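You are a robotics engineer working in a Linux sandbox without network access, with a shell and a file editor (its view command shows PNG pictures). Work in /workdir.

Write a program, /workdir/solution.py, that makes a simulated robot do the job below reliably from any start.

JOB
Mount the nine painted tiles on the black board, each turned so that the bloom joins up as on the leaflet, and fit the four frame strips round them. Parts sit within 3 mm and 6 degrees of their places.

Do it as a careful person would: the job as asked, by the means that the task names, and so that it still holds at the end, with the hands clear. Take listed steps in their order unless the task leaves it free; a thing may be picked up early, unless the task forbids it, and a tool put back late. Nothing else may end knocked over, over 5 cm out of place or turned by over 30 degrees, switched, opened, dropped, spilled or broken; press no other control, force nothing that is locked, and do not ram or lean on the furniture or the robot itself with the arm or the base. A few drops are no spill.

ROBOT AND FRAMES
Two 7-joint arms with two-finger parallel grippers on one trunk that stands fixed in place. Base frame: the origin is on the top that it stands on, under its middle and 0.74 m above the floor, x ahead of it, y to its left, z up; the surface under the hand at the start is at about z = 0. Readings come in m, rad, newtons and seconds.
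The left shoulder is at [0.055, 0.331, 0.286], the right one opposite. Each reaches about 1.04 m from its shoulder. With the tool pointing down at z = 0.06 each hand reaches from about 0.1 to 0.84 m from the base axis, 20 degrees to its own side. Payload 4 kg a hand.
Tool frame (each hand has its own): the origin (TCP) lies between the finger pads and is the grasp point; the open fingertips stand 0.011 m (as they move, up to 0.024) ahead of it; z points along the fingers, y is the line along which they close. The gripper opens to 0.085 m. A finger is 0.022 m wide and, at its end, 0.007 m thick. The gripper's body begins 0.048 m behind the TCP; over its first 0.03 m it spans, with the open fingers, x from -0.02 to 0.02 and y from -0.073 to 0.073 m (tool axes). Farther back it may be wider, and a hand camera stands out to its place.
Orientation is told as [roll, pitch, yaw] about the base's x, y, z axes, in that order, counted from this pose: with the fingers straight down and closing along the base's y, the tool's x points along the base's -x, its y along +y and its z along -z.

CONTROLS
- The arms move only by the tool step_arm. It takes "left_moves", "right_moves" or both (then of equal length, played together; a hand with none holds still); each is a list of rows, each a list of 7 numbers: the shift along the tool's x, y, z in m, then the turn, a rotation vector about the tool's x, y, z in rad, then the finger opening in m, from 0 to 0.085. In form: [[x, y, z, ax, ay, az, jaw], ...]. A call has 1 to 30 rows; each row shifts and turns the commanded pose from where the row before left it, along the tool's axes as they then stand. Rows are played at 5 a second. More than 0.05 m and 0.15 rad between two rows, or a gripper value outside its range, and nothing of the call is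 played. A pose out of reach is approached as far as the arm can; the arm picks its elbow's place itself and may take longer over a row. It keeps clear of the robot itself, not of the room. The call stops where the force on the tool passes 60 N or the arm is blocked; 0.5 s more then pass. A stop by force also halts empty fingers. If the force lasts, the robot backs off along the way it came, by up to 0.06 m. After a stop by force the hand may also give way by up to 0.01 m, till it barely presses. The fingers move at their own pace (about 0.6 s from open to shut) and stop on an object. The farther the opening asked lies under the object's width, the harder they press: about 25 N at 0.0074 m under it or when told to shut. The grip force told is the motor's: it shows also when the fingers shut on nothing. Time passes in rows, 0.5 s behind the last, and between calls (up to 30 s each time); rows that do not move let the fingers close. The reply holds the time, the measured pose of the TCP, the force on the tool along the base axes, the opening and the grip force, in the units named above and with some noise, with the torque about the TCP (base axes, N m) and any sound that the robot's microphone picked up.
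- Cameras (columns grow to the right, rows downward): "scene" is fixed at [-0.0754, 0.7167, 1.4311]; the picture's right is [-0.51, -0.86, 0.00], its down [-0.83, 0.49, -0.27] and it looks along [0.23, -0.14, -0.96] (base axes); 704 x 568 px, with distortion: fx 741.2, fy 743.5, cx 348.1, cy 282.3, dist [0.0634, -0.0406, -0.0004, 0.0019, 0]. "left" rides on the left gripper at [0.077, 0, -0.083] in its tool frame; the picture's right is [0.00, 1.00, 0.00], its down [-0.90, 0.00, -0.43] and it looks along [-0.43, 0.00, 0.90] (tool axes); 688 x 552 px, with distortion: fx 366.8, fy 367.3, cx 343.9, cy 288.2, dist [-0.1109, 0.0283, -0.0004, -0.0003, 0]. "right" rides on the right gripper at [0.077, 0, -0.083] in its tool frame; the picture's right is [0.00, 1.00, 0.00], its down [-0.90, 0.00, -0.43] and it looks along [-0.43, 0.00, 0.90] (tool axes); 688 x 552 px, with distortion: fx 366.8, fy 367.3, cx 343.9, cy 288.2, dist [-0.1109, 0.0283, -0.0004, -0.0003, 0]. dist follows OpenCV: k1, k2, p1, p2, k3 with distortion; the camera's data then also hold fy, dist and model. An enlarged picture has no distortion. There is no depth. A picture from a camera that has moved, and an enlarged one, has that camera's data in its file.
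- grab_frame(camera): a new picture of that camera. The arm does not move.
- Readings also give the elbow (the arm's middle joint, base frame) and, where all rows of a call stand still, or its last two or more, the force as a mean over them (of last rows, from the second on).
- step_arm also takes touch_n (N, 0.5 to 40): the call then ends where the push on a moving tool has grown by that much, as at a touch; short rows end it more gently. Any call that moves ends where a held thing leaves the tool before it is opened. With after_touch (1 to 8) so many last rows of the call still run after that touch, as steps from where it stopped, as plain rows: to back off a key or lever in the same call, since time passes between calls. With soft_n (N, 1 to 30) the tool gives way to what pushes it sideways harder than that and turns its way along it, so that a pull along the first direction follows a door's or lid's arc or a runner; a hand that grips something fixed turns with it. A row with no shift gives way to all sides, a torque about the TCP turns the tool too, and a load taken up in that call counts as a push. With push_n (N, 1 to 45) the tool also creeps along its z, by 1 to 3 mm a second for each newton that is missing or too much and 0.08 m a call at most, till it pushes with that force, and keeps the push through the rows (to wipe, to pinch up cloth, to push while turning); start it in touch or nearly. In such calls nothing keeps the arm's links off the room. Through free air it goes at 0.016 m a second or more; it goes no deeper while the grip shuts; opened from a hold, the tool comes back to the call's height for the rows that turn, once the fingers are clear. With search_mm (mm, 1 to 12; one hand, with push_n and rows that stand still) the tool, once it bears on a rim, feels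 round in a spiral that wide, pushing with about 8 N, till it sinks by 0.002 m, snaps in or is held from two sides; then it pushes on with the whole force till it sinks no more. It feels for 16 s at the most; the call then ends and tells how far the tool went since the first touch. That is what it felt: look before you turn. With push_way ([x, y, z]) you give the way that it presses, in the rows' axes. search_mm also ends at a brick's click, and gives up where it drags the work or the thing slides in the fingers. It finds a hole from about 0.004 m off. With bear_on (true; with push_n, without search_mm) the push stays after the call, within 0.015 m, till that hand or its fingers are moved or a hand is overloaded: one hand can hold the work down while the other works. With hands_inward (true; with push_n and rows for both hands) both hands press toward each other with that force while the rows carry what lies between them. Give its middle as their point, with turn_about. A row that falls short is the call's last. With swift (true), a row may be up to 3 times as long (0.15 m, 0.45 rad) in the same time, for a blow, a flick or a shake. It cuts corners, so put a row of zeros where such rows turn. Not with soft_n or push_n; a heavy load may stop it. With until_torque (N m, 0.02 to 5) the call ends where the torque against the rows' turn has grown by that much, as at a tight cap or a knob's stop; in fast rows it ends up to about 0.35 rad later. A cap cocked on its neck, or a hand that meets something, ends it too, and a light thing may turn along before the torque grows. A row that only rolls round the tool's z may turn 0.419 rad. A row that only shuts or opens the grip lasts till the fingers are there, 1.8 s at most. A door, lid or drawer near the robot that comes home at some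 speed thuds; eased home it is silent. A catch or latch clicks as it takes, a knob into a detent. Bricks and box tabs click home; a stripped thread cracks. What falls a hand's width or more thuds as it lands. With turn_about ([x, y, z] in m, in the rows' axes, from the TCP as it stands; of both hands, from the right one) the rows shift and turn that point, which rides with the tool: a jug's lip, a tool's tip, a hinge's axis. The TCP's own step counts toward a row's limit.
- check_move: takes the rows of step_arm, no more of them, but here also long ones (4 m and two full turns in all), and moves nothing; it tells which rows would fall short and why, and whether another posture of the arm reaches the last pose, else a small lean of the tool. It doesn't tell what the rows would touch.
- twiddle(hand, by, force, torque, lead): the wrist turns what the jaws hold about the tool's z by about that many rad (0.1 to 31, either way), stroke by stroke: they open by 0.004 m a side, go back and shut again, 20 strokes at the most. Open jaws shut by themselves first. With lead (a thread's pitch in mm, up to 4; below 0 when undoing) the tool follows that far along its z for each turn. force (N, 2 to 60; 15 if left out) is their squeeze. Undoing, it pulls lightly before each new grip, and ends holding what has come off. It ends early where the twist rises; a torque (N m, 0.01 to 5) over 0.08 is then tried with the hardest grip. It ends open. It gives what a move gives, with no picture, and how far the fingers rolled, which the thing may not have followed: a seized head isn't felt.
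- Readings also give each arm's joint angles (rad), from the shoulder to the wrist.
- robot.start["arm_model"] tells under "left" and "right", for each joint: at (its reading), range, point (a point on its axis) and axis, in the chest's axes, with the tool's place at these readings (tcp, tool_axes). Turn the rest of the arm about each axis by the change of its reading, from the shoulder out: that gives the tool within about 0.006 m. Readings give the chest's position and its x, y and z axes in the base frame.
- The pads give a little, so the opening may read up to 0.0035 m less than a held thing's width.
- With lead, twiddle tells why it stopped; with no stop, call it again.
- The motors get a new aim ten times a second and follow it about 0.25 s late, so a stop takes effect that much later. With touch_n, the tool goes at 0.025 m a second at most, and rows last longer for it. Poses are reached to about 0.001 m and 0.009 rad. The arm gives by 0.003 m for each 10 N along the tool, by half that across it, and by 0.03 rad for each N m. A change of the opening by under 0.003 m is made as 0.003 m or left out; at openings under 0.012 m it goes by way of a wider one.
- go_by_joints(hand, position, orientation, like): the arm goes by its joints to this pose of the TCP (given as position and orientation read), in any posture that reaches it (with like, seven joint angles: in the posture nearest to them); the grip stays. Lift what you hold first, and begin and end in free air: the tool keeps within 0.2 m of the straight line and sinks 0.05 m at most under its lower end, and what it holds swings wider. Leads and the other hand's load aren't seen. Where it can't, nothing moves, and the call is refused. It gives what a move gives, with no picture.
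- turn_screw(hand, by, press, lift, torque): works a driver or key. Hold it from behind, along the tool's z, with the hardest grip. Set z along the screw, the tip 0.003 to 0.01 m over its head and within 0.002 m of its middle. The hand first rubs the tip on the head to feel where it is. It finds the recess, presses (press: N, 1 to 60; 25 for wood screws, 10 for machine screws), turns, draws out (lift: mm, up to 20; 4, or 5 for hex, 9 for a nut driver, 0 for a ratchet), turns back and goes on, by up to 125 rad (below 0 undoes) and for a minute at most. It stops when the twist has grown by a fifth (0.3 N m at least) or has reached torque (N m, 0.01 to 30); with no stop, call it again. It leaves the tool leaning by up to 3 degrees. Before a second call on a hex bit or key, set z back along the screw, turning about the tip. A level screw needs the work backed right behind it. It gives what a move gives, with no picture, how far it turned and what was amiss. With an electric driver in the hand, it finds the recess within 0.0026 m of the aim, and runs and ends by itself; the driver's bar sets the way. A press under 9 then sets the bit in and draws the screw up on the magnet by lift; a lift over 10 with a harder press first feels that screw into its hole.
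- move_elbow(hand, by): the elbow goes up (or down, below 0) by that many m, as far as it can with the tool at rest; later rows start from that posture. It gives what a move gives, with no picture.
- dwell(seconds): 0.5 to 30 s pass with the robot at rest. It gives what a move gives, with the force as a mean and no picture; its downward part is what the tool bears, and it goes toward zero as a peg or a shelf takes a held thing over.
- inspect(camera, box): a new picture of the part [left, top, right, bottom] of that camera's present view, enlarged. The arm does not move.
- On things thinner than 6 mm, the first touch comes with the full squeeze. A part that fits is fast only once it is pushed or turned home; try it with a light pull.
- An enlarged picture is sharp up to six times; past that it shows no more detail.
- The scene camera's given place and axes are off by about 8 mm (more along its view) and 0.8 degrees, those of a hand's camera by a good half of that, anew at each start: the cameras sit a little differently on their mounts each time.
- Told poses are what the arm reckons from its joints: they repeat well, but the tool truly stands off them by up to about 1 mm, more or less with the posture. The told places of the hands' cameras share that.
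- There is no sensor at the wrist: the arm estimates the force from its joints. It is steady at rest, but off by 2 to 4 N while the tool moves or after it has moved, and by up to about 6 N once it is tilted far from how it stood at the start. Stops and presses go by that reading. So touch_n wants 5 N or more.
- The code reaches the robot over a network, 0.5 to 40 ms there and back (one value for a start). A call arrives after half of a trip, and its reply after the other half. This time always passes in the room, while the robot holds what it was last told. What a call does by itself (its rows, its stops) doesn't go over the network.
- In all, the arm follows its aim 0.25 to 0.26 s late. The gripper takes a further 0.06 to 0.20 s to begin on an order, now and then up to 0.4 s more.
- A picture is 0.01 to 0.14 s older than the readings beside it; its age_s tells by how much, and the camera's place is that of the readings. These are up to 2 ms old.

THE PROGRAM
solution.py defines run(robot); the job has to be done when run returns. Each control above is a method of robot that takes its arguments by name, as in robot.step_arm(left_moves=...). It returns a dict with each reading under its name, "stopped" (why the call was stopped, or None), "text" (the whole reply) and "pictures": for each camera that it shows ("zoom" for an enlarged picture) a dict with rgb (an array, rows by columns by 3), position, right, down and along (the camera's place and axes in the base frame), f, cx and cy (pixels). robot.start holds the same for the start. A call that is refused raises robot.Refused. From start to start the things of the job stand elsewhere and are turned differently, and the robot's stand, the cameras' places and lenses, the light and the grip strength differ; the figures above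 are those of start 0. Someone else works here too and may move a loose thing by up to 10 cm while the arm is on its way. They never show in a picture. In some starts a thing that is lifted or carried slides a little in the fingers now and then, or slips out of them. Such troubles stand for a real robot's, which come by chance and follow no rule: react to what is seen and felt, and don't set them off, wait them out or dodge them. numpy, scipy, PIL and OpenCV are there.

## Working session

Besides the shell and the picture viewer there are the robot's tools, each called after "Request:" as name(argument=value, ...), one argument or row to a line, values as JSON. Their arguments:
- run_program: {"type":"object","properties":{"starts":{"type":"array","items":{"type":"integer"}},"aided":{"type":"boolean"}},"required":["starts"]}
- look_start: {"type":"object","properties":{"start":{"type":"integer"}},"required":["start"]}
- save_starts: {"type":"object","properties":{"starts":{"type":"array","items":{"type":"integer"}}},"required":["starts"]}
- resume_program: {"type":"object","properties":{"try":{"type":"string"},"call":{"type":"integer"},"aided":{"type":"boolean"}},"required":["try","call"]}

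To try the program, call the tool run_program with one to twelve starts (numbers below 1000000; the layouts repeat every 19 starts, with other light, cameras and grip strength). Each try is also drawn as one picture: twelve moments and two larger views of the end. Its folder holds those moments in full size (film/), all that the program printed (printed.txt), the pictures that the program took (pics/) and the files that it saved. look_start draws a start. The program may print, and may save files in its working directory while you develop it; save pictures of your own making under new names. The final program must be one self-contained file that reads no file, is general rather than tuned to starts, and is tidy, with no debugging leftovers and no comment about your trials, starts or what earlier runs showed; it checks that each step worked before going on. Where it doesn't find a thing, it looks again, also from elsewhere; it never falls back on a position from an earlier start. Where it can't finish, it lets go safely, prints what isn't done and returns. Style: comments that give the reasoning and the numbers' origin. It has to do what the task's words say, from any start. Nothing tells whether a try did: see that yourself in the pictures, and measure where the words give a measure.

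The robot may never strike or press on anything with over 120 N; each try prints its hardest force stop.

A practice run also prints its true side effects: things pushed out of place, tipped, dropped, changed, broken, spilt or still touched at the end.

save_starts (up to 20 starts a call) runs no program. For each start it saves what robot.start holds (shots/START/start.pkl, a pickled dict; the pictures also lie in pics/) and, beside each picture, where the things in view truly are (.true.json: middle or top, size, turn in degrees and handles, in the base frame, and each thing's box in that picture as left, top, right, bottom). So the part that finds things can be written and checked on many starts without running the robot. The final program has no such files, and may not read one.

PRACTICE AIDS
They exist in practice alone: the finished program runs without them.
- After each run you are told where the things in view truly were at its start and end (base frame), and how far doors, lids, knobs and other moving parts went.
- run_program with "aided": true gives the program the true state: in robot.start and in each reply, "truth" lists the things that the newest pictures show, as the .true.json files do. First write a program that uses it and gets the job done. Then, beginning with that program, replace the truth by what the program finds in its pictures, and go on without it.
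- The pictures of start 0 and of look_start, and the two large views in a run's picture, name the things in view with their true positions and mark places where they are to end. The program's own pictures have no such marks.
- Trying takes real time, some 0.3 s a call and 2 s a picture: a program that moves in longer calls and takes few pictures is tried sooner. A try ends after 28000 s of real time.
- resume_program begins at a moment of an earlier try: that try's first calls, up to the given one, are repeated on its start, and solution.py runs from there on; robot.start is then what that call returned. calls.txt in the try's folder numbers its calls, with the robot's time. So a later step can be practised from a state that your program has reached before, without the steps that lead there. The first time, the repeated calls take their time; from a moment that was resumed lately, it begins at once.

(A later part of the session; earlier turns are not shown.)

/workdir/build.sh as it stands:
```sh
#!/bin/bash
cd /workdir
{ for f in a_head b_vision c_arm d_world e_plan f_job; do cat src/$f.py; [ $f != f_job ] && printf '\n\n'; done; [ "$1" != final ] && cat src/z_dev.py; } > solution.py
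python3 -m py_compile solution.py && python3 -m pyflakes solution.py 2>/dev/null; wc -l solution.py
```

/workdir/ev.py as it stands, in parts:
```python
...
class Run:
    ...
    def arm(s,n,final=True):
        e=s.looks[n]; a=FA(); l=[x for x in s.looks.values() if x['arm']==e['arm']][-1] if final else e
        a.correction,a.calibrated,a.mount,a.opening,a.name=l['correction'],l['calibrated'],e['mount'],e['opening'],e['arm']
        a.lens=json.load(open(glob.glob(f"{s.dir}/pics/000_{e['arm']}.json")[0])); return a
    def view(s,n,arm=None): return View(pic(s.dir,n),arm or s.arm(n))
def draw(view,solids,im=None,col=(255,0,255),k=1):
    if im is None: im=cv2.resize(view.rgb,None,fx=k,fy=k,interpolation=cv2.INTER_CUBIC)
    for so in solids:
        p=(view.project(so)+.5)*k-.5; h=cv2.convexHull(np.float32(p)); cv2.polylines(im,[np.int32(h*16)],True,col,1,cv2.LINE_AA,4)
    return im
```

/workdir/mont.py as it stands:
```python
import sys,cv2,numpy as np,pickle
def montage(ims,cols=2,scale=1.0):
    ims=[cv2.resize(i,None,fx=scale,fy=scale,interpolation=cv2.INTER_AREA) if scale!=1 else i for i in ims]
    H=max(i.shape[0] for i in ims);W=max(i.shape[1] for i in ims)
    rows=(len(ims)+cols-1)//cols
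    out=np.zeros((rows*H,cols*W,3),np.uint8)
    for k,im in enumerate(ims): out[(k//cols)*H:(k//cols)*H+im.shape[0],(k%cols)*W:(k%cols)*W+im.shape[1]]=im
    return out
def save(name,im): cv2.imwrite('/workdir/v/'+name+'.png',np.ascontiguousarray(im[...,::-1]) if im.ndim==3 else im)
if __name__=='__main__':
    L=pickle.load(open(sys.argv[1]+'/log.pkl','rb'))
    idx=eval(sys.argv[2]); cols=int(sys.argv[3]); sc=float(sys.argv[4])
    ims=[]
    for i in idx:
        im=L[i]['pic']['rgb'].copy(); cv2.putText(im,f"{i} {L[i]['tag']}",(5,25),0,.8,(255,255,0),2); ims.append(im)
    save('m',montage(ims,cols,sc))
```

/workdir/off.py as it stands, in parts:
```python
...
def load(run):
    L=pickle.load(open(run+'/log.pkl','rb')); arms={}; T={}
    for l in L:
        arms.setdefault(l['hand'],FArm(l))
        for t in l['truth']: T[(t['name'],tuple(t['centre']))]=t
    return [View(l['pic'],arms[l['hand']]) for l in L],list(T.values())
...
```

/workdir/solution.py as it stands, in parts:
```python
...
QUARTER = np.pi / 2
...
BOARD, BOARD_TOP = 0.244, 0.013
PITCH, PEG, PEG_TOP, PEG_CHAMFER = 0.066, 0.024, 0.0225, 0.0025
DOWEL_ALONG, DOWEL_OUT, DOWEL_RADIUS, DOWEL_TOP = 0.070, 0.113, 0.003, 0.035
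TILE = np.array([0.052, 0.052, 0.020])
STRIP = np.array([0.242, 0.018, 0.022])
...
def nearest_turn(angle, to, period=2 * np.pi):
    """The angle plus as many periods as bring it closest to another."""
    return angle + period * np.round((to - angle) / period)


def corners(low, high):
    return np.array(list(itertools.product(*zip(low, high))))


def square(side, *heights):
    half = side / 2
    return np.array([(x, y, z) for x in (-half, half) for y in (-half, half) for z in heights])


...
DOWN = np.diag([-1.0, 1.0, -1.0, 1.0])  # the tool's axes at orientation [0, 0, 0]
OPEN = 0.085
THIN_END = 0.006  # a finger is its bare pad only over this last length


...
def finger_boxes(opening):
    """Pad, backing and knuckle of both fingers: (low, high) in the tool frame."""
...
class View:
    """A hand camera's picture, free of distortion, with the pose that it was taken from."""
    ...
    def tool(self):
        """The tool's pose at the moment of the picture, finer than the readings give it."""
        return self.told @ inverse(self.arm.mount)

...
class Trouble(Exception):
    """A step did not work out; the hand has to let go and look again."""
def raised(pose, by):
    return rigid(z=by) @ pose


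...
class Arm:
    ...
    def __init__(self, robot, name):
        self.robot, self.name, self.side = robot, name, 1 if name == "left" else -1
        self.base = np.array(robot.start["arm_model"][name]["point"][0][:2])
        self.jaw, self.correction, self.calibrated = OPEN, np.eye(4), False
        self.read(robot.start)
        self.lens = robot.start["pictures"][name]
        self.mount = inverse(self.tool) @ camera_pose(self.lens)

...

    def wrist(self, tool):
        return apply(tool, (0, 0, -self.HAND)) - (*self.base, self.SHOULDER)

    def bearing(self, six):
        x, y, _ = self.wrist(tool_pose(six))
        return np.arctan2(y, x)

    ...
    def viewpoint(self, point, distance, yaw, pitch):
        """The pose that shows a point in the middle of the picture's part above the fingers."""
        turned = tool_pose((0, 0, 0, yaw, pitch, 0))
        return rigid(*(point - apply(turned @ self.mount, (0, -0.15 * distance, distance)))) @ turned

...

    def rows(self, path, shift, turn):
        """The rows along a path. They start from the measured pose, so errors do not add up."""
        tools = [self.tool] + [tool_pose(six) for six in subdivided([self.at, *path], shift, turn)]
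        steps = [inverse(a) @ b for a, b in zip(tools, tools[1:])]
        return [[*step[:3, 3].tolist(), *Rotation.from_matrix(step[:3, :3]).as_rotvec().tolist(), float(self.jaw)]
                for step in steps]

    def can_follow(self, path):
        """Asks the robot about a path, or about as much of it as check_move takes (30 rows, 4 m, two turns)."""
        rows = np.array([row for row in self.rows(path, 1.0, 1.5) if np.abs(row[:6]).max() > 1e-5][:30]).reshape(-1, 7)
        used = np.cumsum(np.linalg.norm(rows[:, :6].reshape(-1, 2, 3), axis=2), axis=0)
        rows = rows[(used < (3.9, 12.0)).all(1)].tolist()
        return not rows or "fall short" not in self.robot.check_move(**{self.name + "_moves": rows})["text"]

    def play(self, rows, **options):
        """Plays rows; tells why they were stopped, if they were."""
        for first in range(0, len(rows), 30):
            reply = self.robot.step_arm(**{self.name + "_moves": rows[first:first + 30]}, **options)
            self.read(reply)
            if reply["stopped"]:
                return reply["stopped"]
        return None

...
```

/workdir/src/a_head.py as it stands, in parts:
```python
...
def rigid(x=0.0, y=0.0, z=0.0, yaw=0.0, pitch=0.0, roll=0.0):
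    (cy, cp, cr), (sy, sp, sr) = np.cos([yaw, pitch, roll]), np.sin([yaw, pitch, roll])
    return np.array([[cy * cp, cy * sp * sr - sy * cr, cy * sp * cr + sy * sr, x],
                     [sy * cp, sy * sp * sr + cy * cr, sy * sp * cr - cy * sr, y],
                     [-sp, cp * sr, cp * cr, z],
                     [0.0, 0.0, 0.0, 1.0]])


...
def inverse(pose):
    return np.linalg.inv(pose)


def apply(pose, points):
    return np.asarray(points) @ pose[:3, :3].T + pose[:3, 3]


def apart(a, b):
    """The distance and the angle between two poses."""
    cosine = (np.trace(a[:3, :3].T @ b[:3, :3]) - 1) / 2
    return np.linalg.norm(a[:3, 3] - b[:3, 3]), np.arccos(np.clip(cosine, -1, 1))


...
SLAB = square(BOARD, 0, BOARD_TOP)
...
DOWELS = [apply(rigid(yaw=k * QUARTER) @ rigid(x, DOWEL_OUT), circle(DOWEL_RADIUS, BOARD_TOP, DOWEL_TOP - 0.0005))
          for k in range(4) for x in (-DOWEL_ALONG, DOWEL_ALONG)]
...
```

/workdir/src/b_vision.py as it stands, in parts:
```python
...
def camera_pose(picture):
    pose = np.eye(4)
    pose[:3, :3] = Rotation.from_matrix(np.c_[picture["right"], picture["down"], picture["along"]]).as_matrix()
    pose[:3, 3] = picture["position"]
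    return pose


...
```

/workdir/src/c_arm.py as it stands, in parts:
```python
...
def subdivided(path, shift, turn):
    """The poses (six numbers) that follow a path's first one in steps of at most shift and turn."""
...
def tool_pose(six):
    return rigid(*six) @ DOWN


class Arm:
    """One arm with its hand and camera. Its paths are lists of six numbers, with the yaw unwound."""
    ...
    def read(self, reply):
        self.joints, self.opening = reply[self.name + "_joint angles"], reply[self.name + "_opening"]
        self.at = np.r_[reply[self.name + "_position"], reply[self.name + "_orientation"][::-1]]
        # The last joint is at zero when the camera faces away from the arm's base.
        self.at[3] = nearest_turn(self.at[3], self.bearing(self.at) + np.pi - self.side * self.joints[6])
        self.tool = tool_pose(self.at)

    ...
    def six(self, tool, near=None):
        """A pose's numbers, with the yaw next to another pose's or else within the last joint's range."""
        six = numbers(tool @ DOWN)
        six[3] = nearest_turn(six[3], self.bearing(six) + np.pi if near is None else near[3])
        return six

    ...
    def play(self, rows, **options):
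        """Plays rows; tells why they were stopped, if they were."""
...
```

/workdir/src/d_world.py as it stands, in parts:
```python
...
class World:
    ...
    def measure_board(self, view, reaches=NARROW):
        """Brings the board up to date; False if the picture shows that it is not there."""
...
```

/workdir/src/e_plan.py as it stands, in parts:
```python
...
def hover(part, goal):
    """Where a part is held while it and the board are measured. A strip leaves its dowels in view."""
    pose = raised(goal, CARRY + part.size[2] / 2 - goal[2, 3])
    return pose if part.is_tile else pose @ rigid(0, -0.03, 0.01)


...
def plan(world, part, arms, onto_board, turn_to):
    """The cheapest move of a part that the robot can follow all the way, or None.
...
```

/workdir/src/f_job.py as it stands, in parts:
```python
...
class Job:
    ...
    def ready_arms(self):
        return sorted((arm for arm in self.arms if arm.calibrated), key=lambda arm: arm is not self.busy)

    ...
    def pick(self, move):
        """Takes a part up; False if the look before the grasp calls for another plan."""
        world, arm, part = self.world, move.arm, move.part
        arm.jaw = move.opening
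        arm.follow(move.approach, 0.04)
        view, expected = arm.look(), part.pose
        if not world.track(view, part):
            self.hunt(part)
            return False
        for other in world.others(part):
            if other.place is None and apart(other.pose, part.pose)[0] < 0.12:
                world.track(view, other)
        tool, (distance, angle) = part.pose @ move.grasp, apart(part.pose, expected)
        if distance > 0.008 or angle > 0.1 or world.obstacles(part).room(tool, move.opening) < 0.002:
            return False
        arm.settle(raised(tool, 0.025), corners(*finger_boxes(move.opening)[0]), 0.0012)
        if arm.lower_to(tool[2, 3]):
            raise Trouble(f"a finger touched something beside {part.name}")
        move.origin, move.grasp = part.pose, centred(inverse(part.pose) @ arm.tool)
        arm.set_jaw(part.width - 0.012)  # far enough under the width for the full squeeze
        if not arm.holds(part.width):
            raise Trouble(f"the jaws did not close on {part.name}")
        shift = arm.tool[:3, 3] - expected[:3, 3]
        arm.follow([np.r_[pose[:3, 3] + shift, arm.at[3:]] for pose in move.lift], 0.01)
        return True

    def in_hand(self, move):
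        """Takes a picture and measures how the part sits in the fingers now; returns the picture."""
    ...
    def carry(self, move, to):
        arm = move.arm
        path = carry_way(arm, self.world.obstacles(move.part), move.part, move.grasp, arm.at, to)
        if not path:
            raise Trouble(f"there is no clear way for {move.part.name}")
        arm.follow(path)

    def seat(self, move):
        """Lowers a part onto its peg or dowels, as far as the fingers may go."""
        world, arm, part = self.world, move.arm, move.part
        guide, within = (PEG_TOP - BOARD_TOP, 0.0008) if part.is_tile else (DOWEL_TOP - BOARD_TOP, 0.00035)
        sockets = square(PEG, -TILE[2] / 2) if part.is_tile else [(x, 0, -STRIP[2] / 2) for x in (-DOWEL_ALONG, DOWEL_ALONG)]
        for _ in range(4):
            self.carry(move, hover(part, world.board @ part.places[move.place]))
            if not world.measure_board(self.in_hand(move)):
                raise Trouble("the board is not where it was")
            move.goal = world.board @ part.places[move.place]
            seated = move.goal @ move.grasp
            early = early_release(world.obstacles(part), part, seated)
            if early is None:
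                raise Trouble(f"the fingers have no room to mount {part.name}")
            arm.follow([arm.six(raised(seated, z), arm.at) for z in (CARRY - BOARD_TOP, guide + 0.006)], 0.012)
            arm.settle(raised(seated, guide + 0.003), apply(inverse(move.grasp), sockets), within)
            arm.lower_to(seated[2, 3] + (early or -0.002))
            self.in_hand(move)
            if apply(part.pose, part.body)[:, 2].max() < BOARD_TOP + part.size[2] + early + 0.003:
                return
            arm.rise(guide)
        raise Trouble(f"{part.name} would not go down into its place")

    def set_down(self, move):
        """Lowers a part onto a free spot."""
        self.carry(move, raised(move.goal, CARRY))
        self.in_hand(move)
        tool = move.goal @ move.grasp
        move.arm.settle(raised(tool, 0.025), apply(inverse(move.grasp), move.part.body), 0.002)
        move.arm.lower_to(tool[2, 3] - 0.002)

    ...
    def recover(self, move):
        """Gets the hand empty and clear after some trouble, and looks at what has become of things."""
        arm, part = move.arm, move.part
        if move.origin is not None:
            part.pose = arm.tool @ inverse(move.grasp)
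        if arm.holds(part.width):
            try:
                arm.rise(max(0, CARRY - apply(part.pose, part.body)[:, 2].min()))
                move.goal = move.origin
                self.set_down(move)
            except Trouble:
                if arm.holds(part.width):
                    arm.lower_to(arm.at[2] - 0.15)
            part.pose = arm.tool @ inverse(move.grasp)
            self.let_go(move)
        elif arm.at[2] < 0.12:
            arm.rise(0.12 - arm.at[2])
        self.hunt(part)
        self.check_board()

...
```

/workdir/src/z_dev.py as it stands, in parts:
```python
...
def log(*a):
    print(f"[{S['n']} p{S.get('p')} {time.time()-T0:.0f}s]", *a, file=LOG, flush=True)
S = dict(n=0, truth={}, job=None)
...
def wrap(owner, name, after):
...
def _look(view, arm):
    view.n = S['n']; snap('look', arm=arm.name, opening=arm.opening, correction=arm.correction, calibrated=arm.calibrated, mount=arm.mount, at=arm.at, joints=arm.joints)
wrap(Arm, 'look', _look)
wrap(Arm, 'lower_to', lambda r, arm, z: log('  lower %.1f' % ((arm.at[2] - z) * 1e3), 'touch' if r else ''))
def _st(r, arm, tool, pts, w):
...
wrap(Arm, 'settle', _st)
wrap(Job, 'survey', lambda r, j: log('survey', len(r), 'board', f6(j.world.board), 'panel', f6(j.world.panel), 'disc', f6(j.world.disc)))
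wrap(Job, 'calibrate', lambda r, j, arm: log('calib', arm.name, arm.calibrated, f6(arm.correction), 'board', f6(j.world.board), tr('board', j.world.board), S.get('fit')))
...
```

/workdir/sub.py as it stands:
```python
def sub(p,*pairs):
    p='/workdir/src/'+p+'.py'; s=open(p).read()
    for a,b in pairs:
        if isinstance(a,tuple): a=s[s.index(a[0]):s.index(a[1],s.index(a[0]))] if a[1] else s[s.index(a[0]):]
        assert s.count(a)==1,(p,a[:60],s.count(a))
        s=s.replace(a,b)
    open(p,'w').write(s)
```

```bash
cd /workdir && cat > exp1.py <<'EOF'
def run(robot):
    arm = Arm(robot, "right")
    out = open("dev.txt", "w")
    aim = arm.at.copy()
    def err(t):
        v = arm.six(arm.tool, t) - t
        return "%4.1f %4.1f %4.1f|%2d %2d %2d" % (*v[:3]*1e3, *np.round(v[3:]*1e3))
    def go(to, shift=0.03, rest=0, **k):
        nonlocal aim
        tools = [tool_pose(aim)] + [tool_pose(s) for s in subdivided([aim, to], shift, 0.13)]
        steps = [inverse(a) @ b for a, b in zip(tools, tools[1:])]
        rows = [[*s[:3, 3].tolist(), *Rotation.from_matrix(s[:3, :3]).as_rotvec().tolist(), 0.085] for s in steps]
        arm.play(rows + [[0]*6+[0.085]]*rest, **k)
        aim = to
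        return err(to)
    y0 = arm.at[3]
    for trial, (x, y, dyaw, pitch) in enumerate([(0.37, -0.05, 0, 0), (0.45, 0.05, 1.5, 0), (0.3, -0.1, 3, 0.25), (0.37, -0.19, 2, 0)]):
        base = np.array([x, y, 0.15, y0 + dyaw, pitch, 0])
        up = lambda z, dx=0, dy=0: base + (dx, dy, z, 0, 0, 0)
        for mode in range(3):
            line = [go(up(0.04, 0.03*(mode-1), 0.02), rest=1), go(up(0.034), rest=1), go(up(0.003), 0.012, rest=1)]
            for _ in range(2):
                arm.read(robot.dwell(seconds=1)); line.append("d " + err(aim))
            for z in (-0.001, -0.015):
                line.append("> " + go(up(z), 0.005, touch_n=8))
            print(trial, "; ".join(line), file=out, flush=True)
EOF
cat src/a_head.py src/b_vision.py src/c_arm.py exp1.py > solution.py; python3 - <<'EOF'
import pickle
s=pickle.load(open('/workdir/shots/7/start.pkl','rb')); print(s['right_position'],s['right_orientation'],s['right_joint angles'])
EOF
```

```text
[0.4822, -0.2523, 0.3071] [0.0, 0.0, -0.001] [-0.574, 0.613, -1.319, 1.477, 0.593, 1.504, 2.403]
```

```bash
cd /workdir && sed -i 's/y0 + dyaw/y0 - dyaw/' exp1.py && cat src/a_head.py src/b_vision.py src/c_arm.py exp1.py > solution.py
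```

```text
(no output)
```

Request:
run_program(
  starts=[7],
)

```text
start 7: the program ran to its end; ended at 110 s after 84 calls; force stops 0; side effects: none; picture: runs/013_start7/film.png
truly, at the start (base frame, m): black mounting board middle [0.362, -0.074, 0.018], turned -84.0 degrees; blue bloom tile middle [0.375, 0.403, 0.01], turned 108.0 degrees; purple bloom tile middle [0.572, 0.36, 0.01], turned 144.0 degrees; pink bloom tile middle [0.348, 0.26, 0.01], turned -35.0 degrees; teal bloom tile middle [0.547, 0.231, 0.01], turned 6.0 degrees; white bloom tile middle [0.089, 0.232, 0.01], turned -145.0 degrees; red bloom tile middle [0.439, 0.13, 0.01], turned 167.0 degrees; green bloom tile middle [0.281, 0.366, 0.01], turned 133.0 degrees; yellow bloom tile middle [0.364, 0.124, 0.01], turned -89.0 degrees; orange bloom tile middle [0.158, 0.09, 0.01], turned 0.0 degrees; oak frame strip middle [0.358, -0.235, 0.011], turned 0.0 degrees; oak frame strip middle [0.328, -0.29, 0.011], turned 0.0 degrees; oak frame strip middle [0.358, -0.339, 0.011], turned -1.0 degrees; oak frame strip middle [0.225, -0.418, 0.011], turned -179.0 degrees; leaflet middle [0.663, -0.066, 0.133], turned -90.0 degrees; painted clock face middle [0.358, -0.585, 0.048], turned -90.0 degrees
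truly, at the end (base frame, m): black mounting board middle [0.362, -0.074, 0.018], turned -84.0 degrees; blue bloom tile middle [0.375, 0.403, 0.01], turned 108.0 degrees; purple bloom tile middle [0.572, 0.36, 0.01], turned 144.0 degrees; pink bloom tile middle [0.348, 0.26, 0.01], turned -35.0 degrees; teal bloom tile middle [0.547, 0.231, 0.01], turned 6.0 degrees; white bloom tile middle [0.089, 0.232, 0.01], turned -145.0 degrees; red bloom tile middle [0.439, 0.13, 0.01], turned 167.0 degrees; green bloom tile middle [0.281, 0.366, 0.01], turned 133.0 degrees; yellow bloom tile middle [0.364, 0.124, 0.01], turned -89.0 degrees; orange bloom tile middle [0.158, 0.09, 0.01], turned 0.0 degrees; oak frame strip middle [0.358, -0.235, 0.011], turned 0.0 degrees; oak frame strip middle [0.328, -0.29, 0.011], turned 0.0 degrees; oak frame strip middle [0.358, -0.339, 0.011], turned -1.0 degrees; oak frame strip middle [0.225, -0.418, 0.011], turned -179.0 degrees; leaflet middle [0.663, -0.066, 0.133], turned -90.0 degrees; painted clock face middle [0.358, -0.585, 0.048], turned -90.0 degrees
```

```bash
cd /workdir && cat runs/013*/dev.txt
```

```text
0  0.2 -0.3 -0.6| 1 -2 -2;  0.5 -0.8  0.0| 0  0  0;  0.6 -0.6 -0.2| 1 -2 -2; d  0.6 -0.5  0.0| 1 -2  0; d  0.6 -0.5  0.0| 1 -2  0; >  0.8 -0.3 -0.4| 1 -2 -2; >  0.2 -0.2 -0.5| 1  0 -2
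0  0.2 -0.3  0.2| 1 -2  0;  0.5 -0.3 -0.4| 1 -2  0;  0.4 -0.4 -0.1| 1 -2 -2; d  0.5 -0.4  0.1| 1 -2  0; d  0.5 -0.4  0.1| 1 -2  0; >  0.5  0.2 -0.3| 1  0  0; >  0.5 -0.7 -0.5| 1 -2 -2
0  0.4 -0.4 -0.5| 1 -2 -2;  0.6 -0.3 -0.3| 1 -2  0;  0.1  0.2 -0.3| 1 -2  0; d  0.2  0.2 -0.1| 1 -2  0; d  0.2  0.2 -0.1| 1 -2  0; >  0.4  0.3 -0.3| 1 -2 -2; >  0.3 -0.1 -0.2| 1  0 -2
1 -2.5 -5.4 -8.6| 9 21 17;  0.4  0.1 -0.1| 0  2  0;  0.3  0.1  0.3| 2  2  0; d  0.4  0.1  0.4| 2  2  0; d  0.3  0.1  0.5| 2  2  0; >  0.3  0.0 -0.2| 2  0 -2; >  0.6 -0.4 -0.2| 0  0  0
1  1.7 -5.9 -9.1| 0 -4 -3;  0.2  0.1  0.7| 2  2  2;  1.0 -0.3 -0.3| 0  2  0; d  0.9 -0.2 -0.1| 0  2  0; d  0.9 -0.2 -0.1| 2  2  0; >  0.6 -0.2 -0.1| 2  0  0; >  0.5 -0.1 -0.4| 2  0  0
1  0.2  0.0 -0.2| 2  2  0;  0.1  0.0  0.0| 0  2 -2;  0.3  0.3 -0.3| 2  0  0; d  0.3  0.4 -0.1| 2  2  0; d  0.3  0.3 -0.2| 2  2  0; >  0.4  0.5 -1.1| 2  0 -2; >  0.6 -0.3  0.0| 0  2  0
2  0.7 -0.3 -0.4| 1 -2 -2;  0.8 -0.5 -0.3| 1 -4 -2;  0.6  0.1  0.1| 1 -2 -2; d  0.6  0.1  0.0| 1 -2 -2; d  0.6  0.1  0.0| 1 -2 -2; >  0.6  0.5 -0.5| 2 -4  0; > -0.1  0.0  0.1| 1 -4  0
2  0.4  0.1  0.1| 1 -2 -2;  0.5 -0.4 -0.1| 1 -2 -2;  0.3  0.0 -0.2| 1 -4  0; d  0.4  0.1  0.0| 1 -2 -2; d  0.4  0.1  0.0| 1 -2 -2; >  0.6  0.0 -0.6| 2 -4  0; >  0.1  0.1  0.1| 1 -4  0
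2  0.1 -0.3  0.2| 1 -2 -2; -0.1 -0.3 -0.5| 1 -2 -2; -0.5 -0.1 -0.3| 1 -4  0; d -0.3  0.0 -0.1| 1 -2 -2; d -0.3  0.0 -0.1| 1 -2 -2; > -0.5 -0.1 -0.4| 2 -4  0; > -0.2  0.2 -0.6| 1 -4  0
3 -0.1 -0.2  0.5| 1  0  1;  0.3 -0.6  0.1|-1  2  0; -0.8  0.1  0.0| 1  0  0; d -0.7  0.1  0.1| 1  0  2; d -0.7  0.1  0.1| 1  0  2; > -0.4 -0.1  0.5| 1  0  0; > -0.5  0.0 -0.1| 1  0  0
3 -0.7  0.4  0.4| 1  0  2; -0.4  0.1  0.2| 1  0  2; -0.8  0.4  0.2| 1  0  0; d -0.6  0.3  0.4| 1  0  0; d -0.6  0.3  0.4| 1  0  2; > -0.7  0.4  0.8| 1  0  0; > -0.3  0.5 -0.2| 1  0  0
3 -0.3  0.2  0.4| 1  0  2; -0.9  0.0  0.4| 1  2  2; -1.0 -0.2  0.0| 1  0  0; d -0.9  0.0  0.3| 1  0  2; d -1.0  0.0  0.3| 1  0  0; > -0.5  0.1 -0.2| 1  0  0; > -0.9 -0.2  0.2| 1  0  0
```

```bash
cd /workdir && cat > t7.py <<'EOF'
from ev import *
r=Run('011')
for p in (29,34,35,184,185,186,187,189,191,192,193,194,200,205,206,207,208):
    e=r.looks[p]; v=r.view(p)
    t=tool_pose(e['at'])
    print(p,e['arm'],'at',np.round(e['at'][:3]*1e3,1),np.round(np.degrees(e['at'][3:]),1),'view-at',np.round((v.tool-t)[:3,3]*1e3,1), np.round(apart(v.tool,t)[1]*1e3,1))
EOF
python3 t7.py
```

```text
29 left at [287.  360.3  98.8] [ 3.127e+02  1.410e+01 -2.000e-01] view-at [ 0.5  0.1 -0.3] 1.8
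34 left at [417.7   9.7  76.2] [96.3 30.1  0.2] view-at [-0.8 -0.9 -0.4] 0.5
35 left at [418.3   9.4  50.5] [95.7 30.4 -0.2] view-at [-0.7 -0.8 -0.2] 1.5
184 right at [ 232.  -418.5  106.3] [ 1.7 14.5 -0.2] view-at [ 0.4 -0.3  0.5] 0.9
185 right at [ 233.2 -417.7   82.6] [ 1.9 14.1  0.3] view-at [ 0.  -0.1  0.4] 1.9
186 right at [279.7 -92.   91.9] [ 2.758e+02  1.370e+01 -1.000e-01] view-at [1.1 1.  0.5] 2.3
187 right at [251.5 -93.9  70. ] [276.5  14.1   0.3] view-at [0.9 0.7 0.4] 3.3
189 right at [250.2 -95.5  53.6] [276.5  14.    0. ] view-at [0.9 1.  0.4] 1.9
191 right at [ 357.8 -338.6  104.8] [178.9   0.   -0.2] view-at [ 2.2 -0.   0.3] 4.1
192 right at [ 359.4 -339.8   82. ] [ 1.795e+02 -1.000e-01  2.000e-01] view-at [1.9 0.2 0.1] 2.8
193 right at [445.3 -68.2  92.6] [96.3 -0.3 -0.1] view-at [ 1.3 -1.2  0.1] 2.2
194 right at [477.  -66.7  69.9] [95.9 -0.8  0.1] view-at [ 1.4 -1.   0.2] 2.0
200 right at [355.6   5.4  93.3] [ 1.862e+02  0.000e+00 -1.000e-01] view-at [2.4 0.1 0.1] 3.1
205 right at [ 372.3 -158.6   92.9] [186.4  -0.4  -0.2] view-at [2.4 0.3 0. ] 3.1
206 right at [ 375.  -188.1   70.8] [186.5  -0.5   0.3] view-at [2.3 0.1 0. ] 3.4
207 right at [ 371.4 -158.8   92. ] [186.4  -1.    0.3] view-at [2.4 0.3 0. ] 2.5
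208 right at [ 374.9 -188.4   70.9] [186.6  -0.7   0.3] view-at [ 2.2  0.1 -0.1] 2.7
```

```bash
cd /workdir && cat > t7.py <<'EOF'
from ev import *
from scipy.optimize import least_squares
r=Run('011')
files=[f for f in sorted(glob.glob(f'{r.dir}/pics/*.json'),key=lambda f:int(os.path.basename(f).split('_')[0])) if '/000_' not in f and 'true' not in f]
for name in ('left','right'):
    L=[(p,e) for p,e in r.looks.items() if e['arm']==name]
    C=np.array([camera_pose(json.load(open(files[p-1]))) for p,e in L]); T=np.array([tool_pose(e['at']) for p,e in L]); M=L[0][1]['mount']
    def res(x):
        D=rigid(*x[:6]); MM=M@rigid(*x[6:])
        P=T.copy(); P[:,:3,3]+=x[:3]; P[:,:3,:3]=D[:3,:3]@P[:,:3,:3]
        P=P@MM
        return np.c_[(C-P)[:,:3,3]*1e3, Rotation.from_matrix(C[:,:3,:3]@P[:,:3,:3].transpose(0,2,1)).as_rotvec()*1e3]
    s=least_squares(lambda x:(res(x)*[1,1,1,.1,.1,.1]).ravel().tolist()+(x*10).tolist(),np.zeros(12))
    R=res(s.x); print(name,len(L),np.round(s.x*1e3,2),'rms',np.round(R.std(0),2),'max',np.round(abs(R).max(0),2))
    print(np.round((M@rigid(*s.x[6:]))[:3],4), np.round(M[:3,3],4))
    for k in range(0,len(L),max(1,len(L)//14)): print(L[k][0],np.round(L[k][1]['at'],2),np.round(R[k],1))
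print(json.load(open(files[3])))
EOF
python3 t7.py
```

```text
left 160 [ 0.12 -0.48  0.24 -0.3  -0.92  0.15  0.68 -0.41  0.58 -0.55  0.87 -0.3 ] rms [0.17 0.16 0.15 0.64 0.63 0.67] max [0.6  0.51 0.47 1.78 1.62 1.54]
[[ 2.000e-04 -9.027e-01 -4.303e-01  7.690e-02]
 [ 1.000e+00  2.000e-04 -0.000e+00 -0.000e+00]
 [ 1.000e-04 -4.303e-01  9.027e-01 -8.310e-02]] [ 0.0767 -0.0007 -0.0838]
7 [ 0.09  0.7   0.33  1.83  0.35 -0.  ] [-0.1  0.   0.  -0.1 -0.7  0.4]
18 [ 0.32 -0.06  0.21  2.76  0.3  -0.  ] [ 0.  -0.3 -0.3  0.3  1.  -1.2]
36 [0.42 0.01 0.08 1.68 0.52 0.  ] [ 0.1  0.1 -0.3  0.  -1.   0.6]
47 [0.42 0.01 0.08 1.68 0.52 0.  ] [ 0.2 -0.1 -0.2  0.1  1.1 -0.8]
58 [ 0.21  0.38  0.1   5.56  0.5  -0.  ] [ 0.1  0.2 -0.1  0.4  0.1 -0.6]
69 [0.27 0.32 0.2  5.55 0.51 0.  ] [-0.   0.1 -0.  -0.3 -0.8 -0.4]
80 [0.42 0.01 0.05 1.69 0.52 0.  ] [-0.   0.1 -0.3  0.4  0.3  0.4]
91 [0.42 0.01 0.05 1.68 0.56 0.01] [ 0.4  0.2 -0.1 -0.3  0.5  0.7]
102 [0.42 0.01 0.05 1.68 0.52 0.  ] [-0.3  0.3  0.1 -0.5 -0.7 -0.4]
113 [ 0.42  0.01  0.05  1.68  0.51 -0.  ] [ 0.2 -0.   0.  -1.1  0.4 -1.2]
124 [0.22 0.38 0.08 5.55 0.5  0.  ] [-0.3  0.4  0.  -0.8 -0.6 -1.3]
135 [ 0.36  0.12  0.1   0.02  0.01 -0.  ] [ 0.  -0.1  0.1  0.3  0.2  0.4]
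146 [ 0.55  0.23  0.08  1.68 -0.    0.  ] [-0.3 -0.1 -0.1 -0.6  0.2 -0.8]
167 [ 0.57  0.36  0.1   2.51 -0.    0.  ] [-0.2 -0.1  0.1 -0.2 -1.6  0.1]
178 [ 0.3  -0.08  0.12  4.82 -0.    0.  ] [ 0.  -0.   0.2 -0.3 -1.6 -1.1]
right 120 [ 1.11 -0.07 -0.18  0.35 -0.66  0.1  -0.12 -0.73 -0.82  0.32  0.41  1.71] rms [0.16 0.15 0.16 0.6  0.62 0.64] max [0.45 0.35 0.56 1.49 1.73 1.89]
[[-4.000e-04 -9.027e-01 -4.302e-01  7.690e-02]
 [ 1.000e+00 -4.000e-04 -2.000e-04  0.000e+00]
 [-0.000e+00 -4.302e-01  9.027e-01 -8.320e-02]] [ 0.0759  0.0001 -0.0828]
1 [ 0.34 -0.57  0.33  5.23  0.35  0.  ] [ 0.1  0.2 -0.1  1.4  0.1 -1. ]
23 [ 0.37 -0.06  0.22  4.39 -0.   -0.  ] [-0.1 -0.  -0.1  0.2 -1.2 -0.4]
154 [ 0.37 -0.08  0.12  3.24 -0.24  0.  ] [ 0.2  0.3  0.1 -1.1 -1.7  0.2]
186 [ 0.28 -0.09  0.09  4.81  0.24 -0.  ] [ 0.2  0.   0.1  0.3  0.1 -0.2]
194 [ 0.48 -0.07  0.07  1.67 -0.01  0.  ] [ 0.   0.2  0.1  0.1 -0.9  0.3]
202 [ 0.35  0.04  0.12  3.25 -0.02 -0.  ] [ 0.  -0.2 -0.1 -0.1 -0.8 -0.2]
210 [ 0.38 -0.19  0.07  3.25 -0.02  0.01] [-0.1 -0.1  0.  -0.  -0.2 -0.4]
218 [ 0.37 -0.16  0.09  3.25 -0.    0.  ] [ 0.   0.2 -0.1 -0.6 -1.2  0. ]
226 [ 0.36 -0.24  0.08  6.28 -0.04  0.01] [ 0.1 -0.1  0.1  0.5  0.2  0.6]
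234 [ 0.37 -0.16  0.09  3.25 -0.02  0.01] [ 0.1  0.2  0.1 -0.4 -0.5  0.2]
242 [ 0.39 -0.08  0.24  6.3   0.2   0.  ] [ 0.1  0.   0.2 -0.3  0.1  1.1]
250 [ 0.38 -0.19  0.07  3.25 -0.02  0.01] [ 0.1 -0.1 -0.1  0.7 -0.  -0.9]
258 [ 0.37 -0.16  0.09  3.25 -0.01  0.  ] [ 0.4  0.  -0.2  1.2  0.5  0.2]
266 [ 0.36 -0.24  0.08  6.31 -0.03  0.  ] [ 0.1  0.1 -0.1  0.4 -0.5  1.9]
274 [ 0.37 -0.19  0.07  3.25 -0.01  0.01] [ 0.1  0.1 -0.2  0.3 -0.   0.2]
{'position': [0.4176, -0.2703, 0.4056], 'right': [0.2622, 0.965, 0.0024], 'down': [0.8243, -0.2252, 0.5194], 'along': [0.5018, -0.1342, -0.8546], 'f': 366.8, 'cx': 343.9, 'cy': 288.2, 'fy': 367.3, 'dist': [-0.1109, 0.0283, -0.0004, -0.0003, 0], 'model': 'radial', 'age_s': 0.026}
```

```bash
cd /workdir && cat > t7.py <<'EOF'
from ev import *
for k in range(19):
    s=pickle.load(open(f'shots/{k}/start.pkl','rb')); out=[]
    for n in ('left','right'):
        T=tool_pose(np.r_[s[n+'_position'],s[n+'_orientation'][::-1]]); M=inverse(T)@camera_pose(s['pictures'][n])
        out.append(f"{np.round(M[:3,3]*1e3,1)} {np.degrees(np.arctan2(-M[0,2],M[2,2])):.2f} f{s['pictures'][n]['f']} tcp-model {np.round((np.array(s['arm_model'][n]['tcp'])+s['chest position']-s[n+'_position'])*1e3,1)}")
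    print(k,*out,sep=' | ')
EOF
python3 t7.py
```

```text
0 | [ 77.2   0.5 -83.4] 25.52 f366.8 tcp-model [0.2 0.1 0. ] | [ 77.9  -0.4 -83.3] 25.54 f366.8 tcp-model [0.3 0.2 0.2]
1 | [ 76.4  -0.1 -83.2] 25.46 f366.8 tcp-model [0.  0.2 0. ] | [ 76.8   0.6 -83. ] 25.47 f366.8 tcp-model [0.1 0.  0. ]
2 | [ 77.1   0.4 -83.1] 25.54 f366.8 tcp-model [0.  0.1 0. ] | [ 77.7   0.3 -83. ] 25.59 f366.8 tcp-model [0.1 0.1 0.2]
3 | [ 77.4   0.3 -83.1] 25.44 f366.8 tcp-model [-0.1 -0.1 -0.1] | [ 77.7  -1.  -83.3] 25.37 f366.8 tcp-model [-0.3 -0.1  0.3]
4 | [ 76.8  -0.7 -83.2] 25.54 f366.8 tcp-model [ 0.1  0.  -0.1] | [ 75.9  -0.1 -83. ] 25.55 f366.8 tcp-model [0.1 0.1 0. ]
5 | [ 77.1   0.1 -83.2] 25.50 f366.8 tcp-model [0.  0.2 0.1] | [ 77.4  -0.8 -83. ] 25.53 f366.8 tcp-model [0.  0.  0.1]
6 | [ 77.1  -0.5 -83.1] 25.56 f366.8 tcp-model [0.  0.2 0.1] | [ 76.4  -0.6 -83.2] 25.55 f366.8 tcp-model [-0.3  0.2  0.2]
7 | [ 76.7  -0.7 -83.8] 25.47 f366.8 tcp-model [-0.2 -0.3  0.2] | [ 75.9   0.1 -82.8] 25.58 f366.8 tcp-model [0.1 0.  0. ]
8 | [ 76.5   0.5 -83.2] 25.37 f366.8 tcp-model [-0.1  0.1  0. ] | [ 77.7   0.4 -83. ] 25.46 f366.8 tcp-model [-0.3  0.1 -0.1]
9 | [ 77.4   0.1 -83.4] 25.52 f366.8 tcp-model [-0.2 -0.   0.2] | [ 77.3  -0.9 -83.3] 25.46 f366.8 tcp-model [0.  0.  0.3]
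10 | [ 77.1   0.6 -83.4] 25.47 f366.8 tcp-model [0.2 0.3 0.1] | [ 78.1  -0.1 -82.9] 25.49 f366.8 tcp-model [0.2 0.1 0.1]
11 | [ 77.3  -0.3 -83.3] 25.55 f366.8 tcp-model [ 0.  -0.2  0.1] | [ 76.6  -1.1 -83.2] 25.49 f366.8 tcp-model [ 0.1 -0.2  0.1]
12 | [ 76.9   0.1 -83.3] 25.53 f366.8 tcp-model [-0.2 -0.3  0.1] | [ 77.3   0.5 -83.1] 25.45 f366.8 tcp-model [ 0.1 -0.1  0.2]
13 | [ 76.9  -0.3 -83.2] 25.45 f366.8 tcp-model [0.  0.3 0. ] | [ 76.4  -0.5 -83.1] 25.50 f366.8 tcp-model [-0.1  0.1 -0.1]
14 | [ 77.3  -0.1 -83.2] 25.50 f366.8 tcp-model [-0.1  0.2 -0.1] | [ 76.3  -0.5 -82.9] 25.51 f366.8 tcp-model [ 0.1  0.4 -0.1]
15 | [ 77.   -0.3 -83.1] 25.50 f366.8 tcp-model [-0.1  0.1  0.1] | [ 76.6  -0.5 -83.2] 25.50 f366.8 tcp-model [0.  0.2 0. ]
16 | [ 77.3   0.3 -83.1] 25.40 f366.8 tcp-model [-0.2  0.1 -0.1] | [ 77.1  -0.8 -83. ] 25.39 f366.8 tcp-model [-0.2  0.   0. ]
17 | [ 76.4  -0.1 -83.4] 25.45 f366.8 tcp-model [-0.1 -0.1  0. ] | [ 76.9   0.5 -83.2] 25.47 f366.8 tcp-model [ 0.  -0.2  0.1]
18 | [ 76.8  -0.1 -83.2] 25.40 f366.8 tcp-model [-0.1  0.1 -0.1] | [ 76.4  -1.1 -83.3] 25.44 f366.8 tcp-model [0.1 0.1 0.3]
```

```bash
cd /workdir && cat > t7.py <<'EOF'
from ev import *
r=Run('011'); ims=[]
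for p in (186,193,200,205):
    v=r.view(p); b=r.looks[p+1]['board']
    im=draw(v,[apply(b,s) for s in [SLAB]+DOWELS])
    ims.append(im[40:560,60:720])
save('m',np.vstack([np.hstack(ims[:2]),np.hstack(ims[2:])]))
EOF
python3 t7.py
```

```text
(no output)
```

View /workdir/v/m.png

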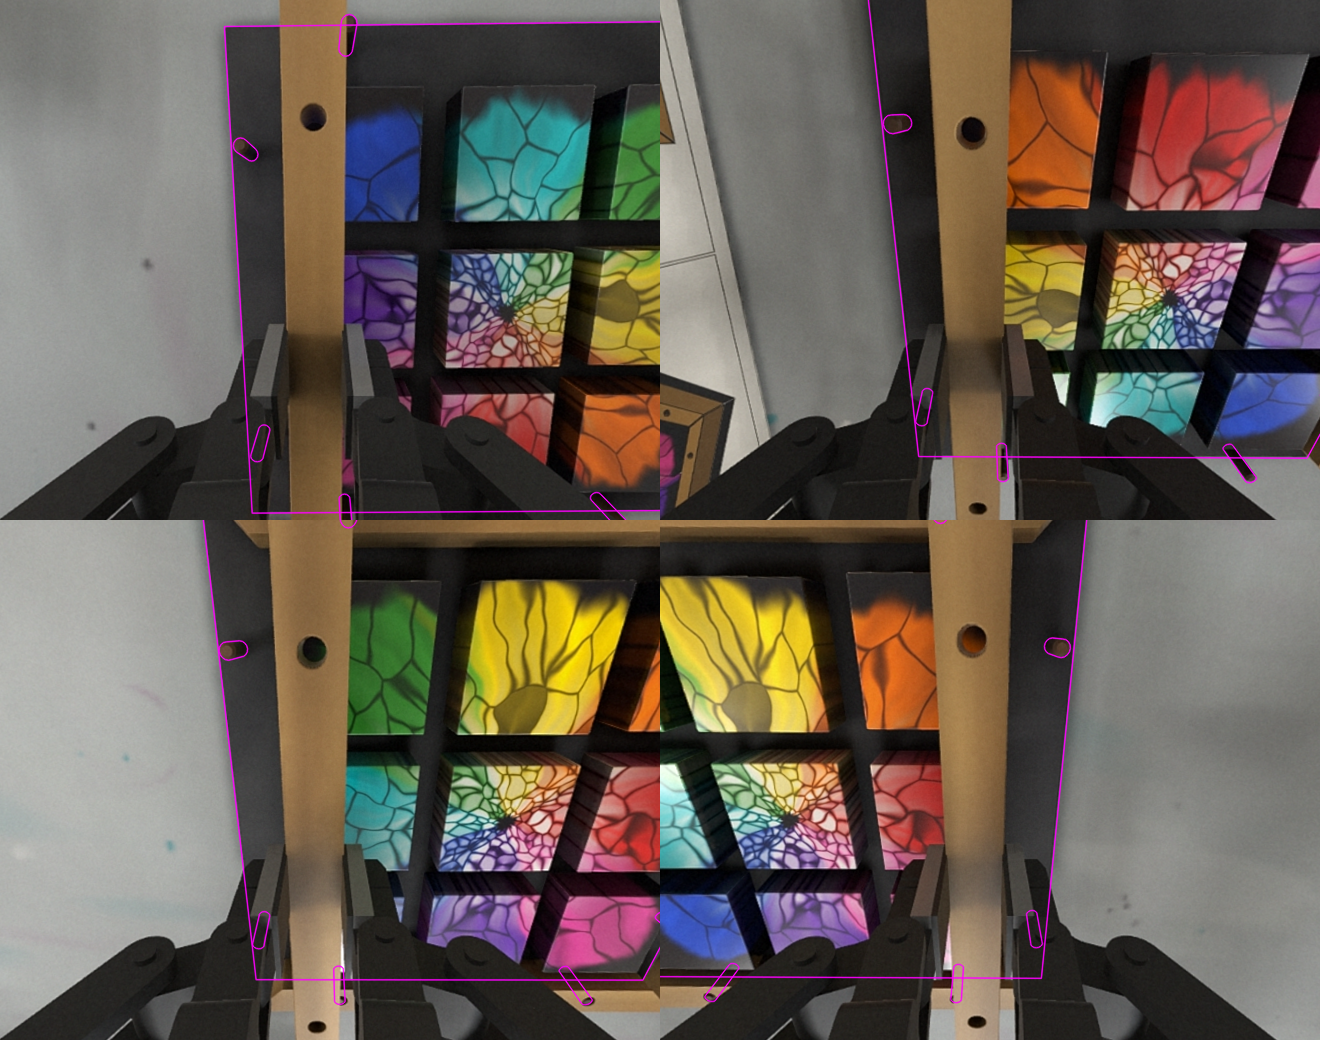

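```bash
cd /workdir && python3 - <<'EOF'
from sub import sub
sub('a_head',('OPEN = 0.085\n','''OPEN = 0.085
MOUNT = rigid(0.077, 0, -0.083, QUARTER, 0, np.radians(-25.5))  # the camera's told place in the tool's frame
'''))
sub('b_vision',('inverse(self.arm.mount)','inverse(MOUNT)'))
sub('c_arm',
(('        self.read(robot.start)','    def wrist'),'''        self.lens, self.offset = robot.start["pictures"][name], np.zeros(3)
        self.read(robot.start)
        self.align(View(self.lens, self), 1)
        self.aim = self.at  # the pose that the arm has been told to hold; rows start from there

    def read(self, reply):
        self.joints, self.opening = reply[self.name + "_joint angles"], reply[self.name + "_opening"]
        self.at = np.r_[reply[self.name + "_position"] + self.offset, reply[self.name + "_orientation"][::-1]]
        # The last joint is at zero when the camera faces away from the arm's base.
        self.at[3] = nearest_turn(self.at[3], self.bearing(self.at) + np.pi - self.side * self.joints[6])

    @property
    def tool(self):
        return tool_pose(self.at)

    def align(self, view, share):
        """The TCP's readings stand off the camera's by a steady 1 mm or so; the camera's count."""
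        change = share * (view.tool[:3, 3] - self.at[:3])
        self.offset += change
        self.at[:3] += change

    def look(self):
        reply = self.robot.grab_frame(camera=self.name)
        self.read(reply)
        view = View(reply["pictures"][self.name], self)
        self.align(view, 0.2)
        return view

'''),
('turned @ self.mount','turned @ MOUNT'),
(('    def rows(','    def can_follow'),'''    def rows(self, path, shift, turn):
        tools = [tool_pose(six) for six in [self.aim] + subdivided([self.aim, *path], shift, turn)]
        steps = [inverse(a) @ b for a, b in zip(tools, tools[1:])]
        return [[*step[:3, 3].tolist(), *Rotation.from_matrix(step[:3, :3]).as_rotvec().tolist(), float(self.jaw)]
                for step in steps]

'''),
(('    def play(',None),'''    def play(self, path, shift=0.03, rest=1, **options):
        """Plays a path and some rows at rest; tells why they were stopped, if they were."""
        rows = self.rows(path, shift, 0.13) + [[0] * 6 + [float(self.jaw)]] * rest
        for first in range(0, len(rows), 30):
            reply = self.robot.step_arm(**{self.name + "_moves": rows[first:first + 30]}, **options)
            self.read(reply)
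            self.reply = reply
            if reply["stopped"]:
                self.aim = self.at
                return reply["stopped"]
        self.aim = path[-1] if path else self.aim
        return None

    def follow(self, path, shift=0.03):
        """Moves through free air and comes to rest, so that a picture taken next is sharp."""
        stopped = self.play(path, shift)
        for _ in range(3):
            if not stopped and apart(self.tool, tool_pose(self.aim))[0] > 0.002:
                stopped = self.play([])  # a swinging elbow holds the tool back for a while
        distance, angle = apart(self.tool, tool_pose(path[-1]))
        if stopped or distance > 0.008 or angle > 0.05:
            self.aim = self.at
            raise Trouble(f"the {self.name} arm did not arrive: {stopped or 'it fell short'}")
        # The joints stick by about 0.4 mm and 4 mrad at random. A larger error means that the aim is
        # not known, as after a stop; making up for a smaller one in full would only rock the tool.
        error = self.at - self.aim
        self.aim = self.aim + error * np.where(abs(error) > [0.0015] * 3 + [0.006] * 3, 1, [0.5] * 3 + [0] * 3)

    def settle(self, tool):
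        """Comes down onto a pose in short steps, each of which makes up for the last one's error."""
        for z in (0.009, 0.006, 0.003, 0):
            self.follow([self.six(raised(tool, z), self.at)], 0.012)

    def lower_to(self, tool):
        """Creeps down to a pose, and tells if it stopped at a touch; 8 N is twice the force reading's drift."""
        return self.play([self.six(tool, self.at)], 0.005, rest=0, touch_n=8)

    def feel(self):
        """Feels round in a spiral for the hole or peg that the held part has missed, and presses it home."""
        self.play([], rest=2, push_n=8, search_mm=3, push_way=(-self.tool[2, :3]).tolist())
        self.aim = self.at

    def rise(self, by):
        self.follow([self.at + (0, 0, by, 0, 0, 0)], 0.012)

    def holds(self, width):
        """The jaws stand at a part's width although told to go on; the pads give by up to 3.5 mm."""
        return self.jaw < width and abs(self.opening - width) < 0.004

    def set_jaw(self, opening):
        self.jaw = opening
        self.play([], rest=2)
'''))
sub('f_job',
('''        arm.settle(raised(tool, 0.025), corners(*finger_boxes(move.opening)[0]), 0.0012)
        if arm.lower_to(tool[2, 3]):''','''        arm.settle(raised(tool, 0.022))
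        if arm.lower_to(tool):'''),
('''            arm.follow([arm.six(raised(seated, z), arm.at) for z in (CARRY - BOARD_TOP, guide + 0.006)], 0.012)
            arm.settle(raised(seated, guide + 0.003), apply(inverse(move.grasp), sockets), within)
            arm.lower_to(seated[2, 3] + (early or -0.002))
''','''            arm.follow([arm.six(raised(seated, CARRY - BOARD_TOP), arm.at)], 0.012)
            arm.settle(raised(seated, guide + 0.003))
            arm.lower_to(raised(seated, max(early, 0.001)))
'''),
('''        guide, within = (PEG_TOP - BOARD_TOP, 0.0008) if part.is_tile else (DOWEL_TOP - BOARD_TOP, 0.00035)
        sockets = square(PEG, -TILE[2] / 2) if part.is_tile else [(x, 0, -STRIP[2] / 2) for x in (-DOWEL_ALONG, DOWEL_ALONG)]
''','''        guide = (PEG_TOP if part.is_tile else DOWEL_TOP) - BOARD_TOP
'''),
('''        move.arm.settle(raised(tool, 0.025), apply(inverse(move.grasp), move.part.body), 0.002)
        move.arm.lower_to(tool[2, 3] - 0.002)''','''        move.arm.follow([move.arm.six(raised(tool, 0.025), move.arm.at)], 0.012)
        move.arm.lower_to(raised(tool, -0.002))'''),
('arm.lower_to(arm.at[2] - 0.15)','arm.lower_to(raised(arm.tool, -0.15))'))
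sub('z_dev',
('mount=arm.mount, ',''),
(("wrap(Arm, 'lower_to'","wrap(Job, 'survey'"),'''def e6(arm, tool):
    v = arm.at - arm.six(tool, arm.at); return "%.1f %.1f %.1f|%d %d %d" % (*v[:3] * 1e3, *np.round(v[3:] * 1e3))
wrap(Arm, 'lower_to', lambda r, arm, tool: log('  lower', S.pop('settle', ''), '>', e6(arm, tool), 'touch' if r else ''))
wrap(Arm, 'settle', lambda r, arm, tool: S.__setitem__('settle', e6(arm, tool)))
wrap(Arm, 'feel', lambda r, arm: log('  FEEL', arm.reply['stopped']))
'''))
import re
s=open('ev.py').read().replace("a.correction,a.calibrated,a.mount,a.opening,a.name=l['correction'],l['calibrated'],e['mount'],e['opening'],e['arm']","a.correction,a.calibrated,a.opening,a.name=l['correction'],l['calibrated'],e['opening'],e['arm']"); open('ev.py','w').write(s)
EOF
python3 -c "
from ev import *
print(np.round(MOUNT,4))"
cat > exp2.py <<'EOF'
def seat(self, move):
    world, arm, part = self.world, move.arm, move.part
    guide = (PEG_TOP if part.is_tile else DOWEL_TOP) - BOARD_TOP
    offs = [(0,0),(1,0),(-1,0),(0,1),(0,-1),(2,0),(0,-2),(-2,2),(0,0)]
    for k, (dx, dy) in enumerate(offs):
        self.carry(move, hover(part, world.board @ part.places[move.place]))
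        world.measure_board(self.in_hand(move))
        move.goal = world.board @ part.places[move.place]
        seated = move.goal @ rigid(dx*1e-3, dy*1e-3) @ move.grasp
        log('OFFSET', dx, dy)
        arm.follow([arm.six(raised(seated, CARRY - BOARD_TOP), arm.at)], 0.012)
        arm.settle(raised(seated, guide + 0.003))
        if arm.lower_to(raised(seated, 0.002)):
            t0 = arm.reply['time_s']
            arm.feel(); log('  after', e6(arm, move.goal @ move.grasp), round(arm.reply['time_s'] - t0, 1), arm.reply[arm.name + '_contact_force'], [l for l in arm.reply['text'].split('\n') if ':' not in l[:28]])
        if k < len(offs) - 1: arm.rise(guide + 0.003)
Job.seat = seat
def next_move(self):
    for k in (4, 9):
        part = self.world.parts[k]
        if part.place is None and S.setdefault('tries', []).count(k) < 2:
            S['tries'].append(k)
            return plan(self.world, part, self.ready_arms(), True, self.turn_to)
    raise Trouble('done')
Job.next_move = next_move
EOF
./build.sh && cat exp2.py >> solution.py
```

```text
[[ 0.     -0.9026 -0.4305  0.077 ]
 [ 1.      0.      0.      0.    ]
 [-0.     -0.4305  0.9026 -0.083 ]
 [ 0.      0.      0.      1.    ]]
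1459 solution.py
```

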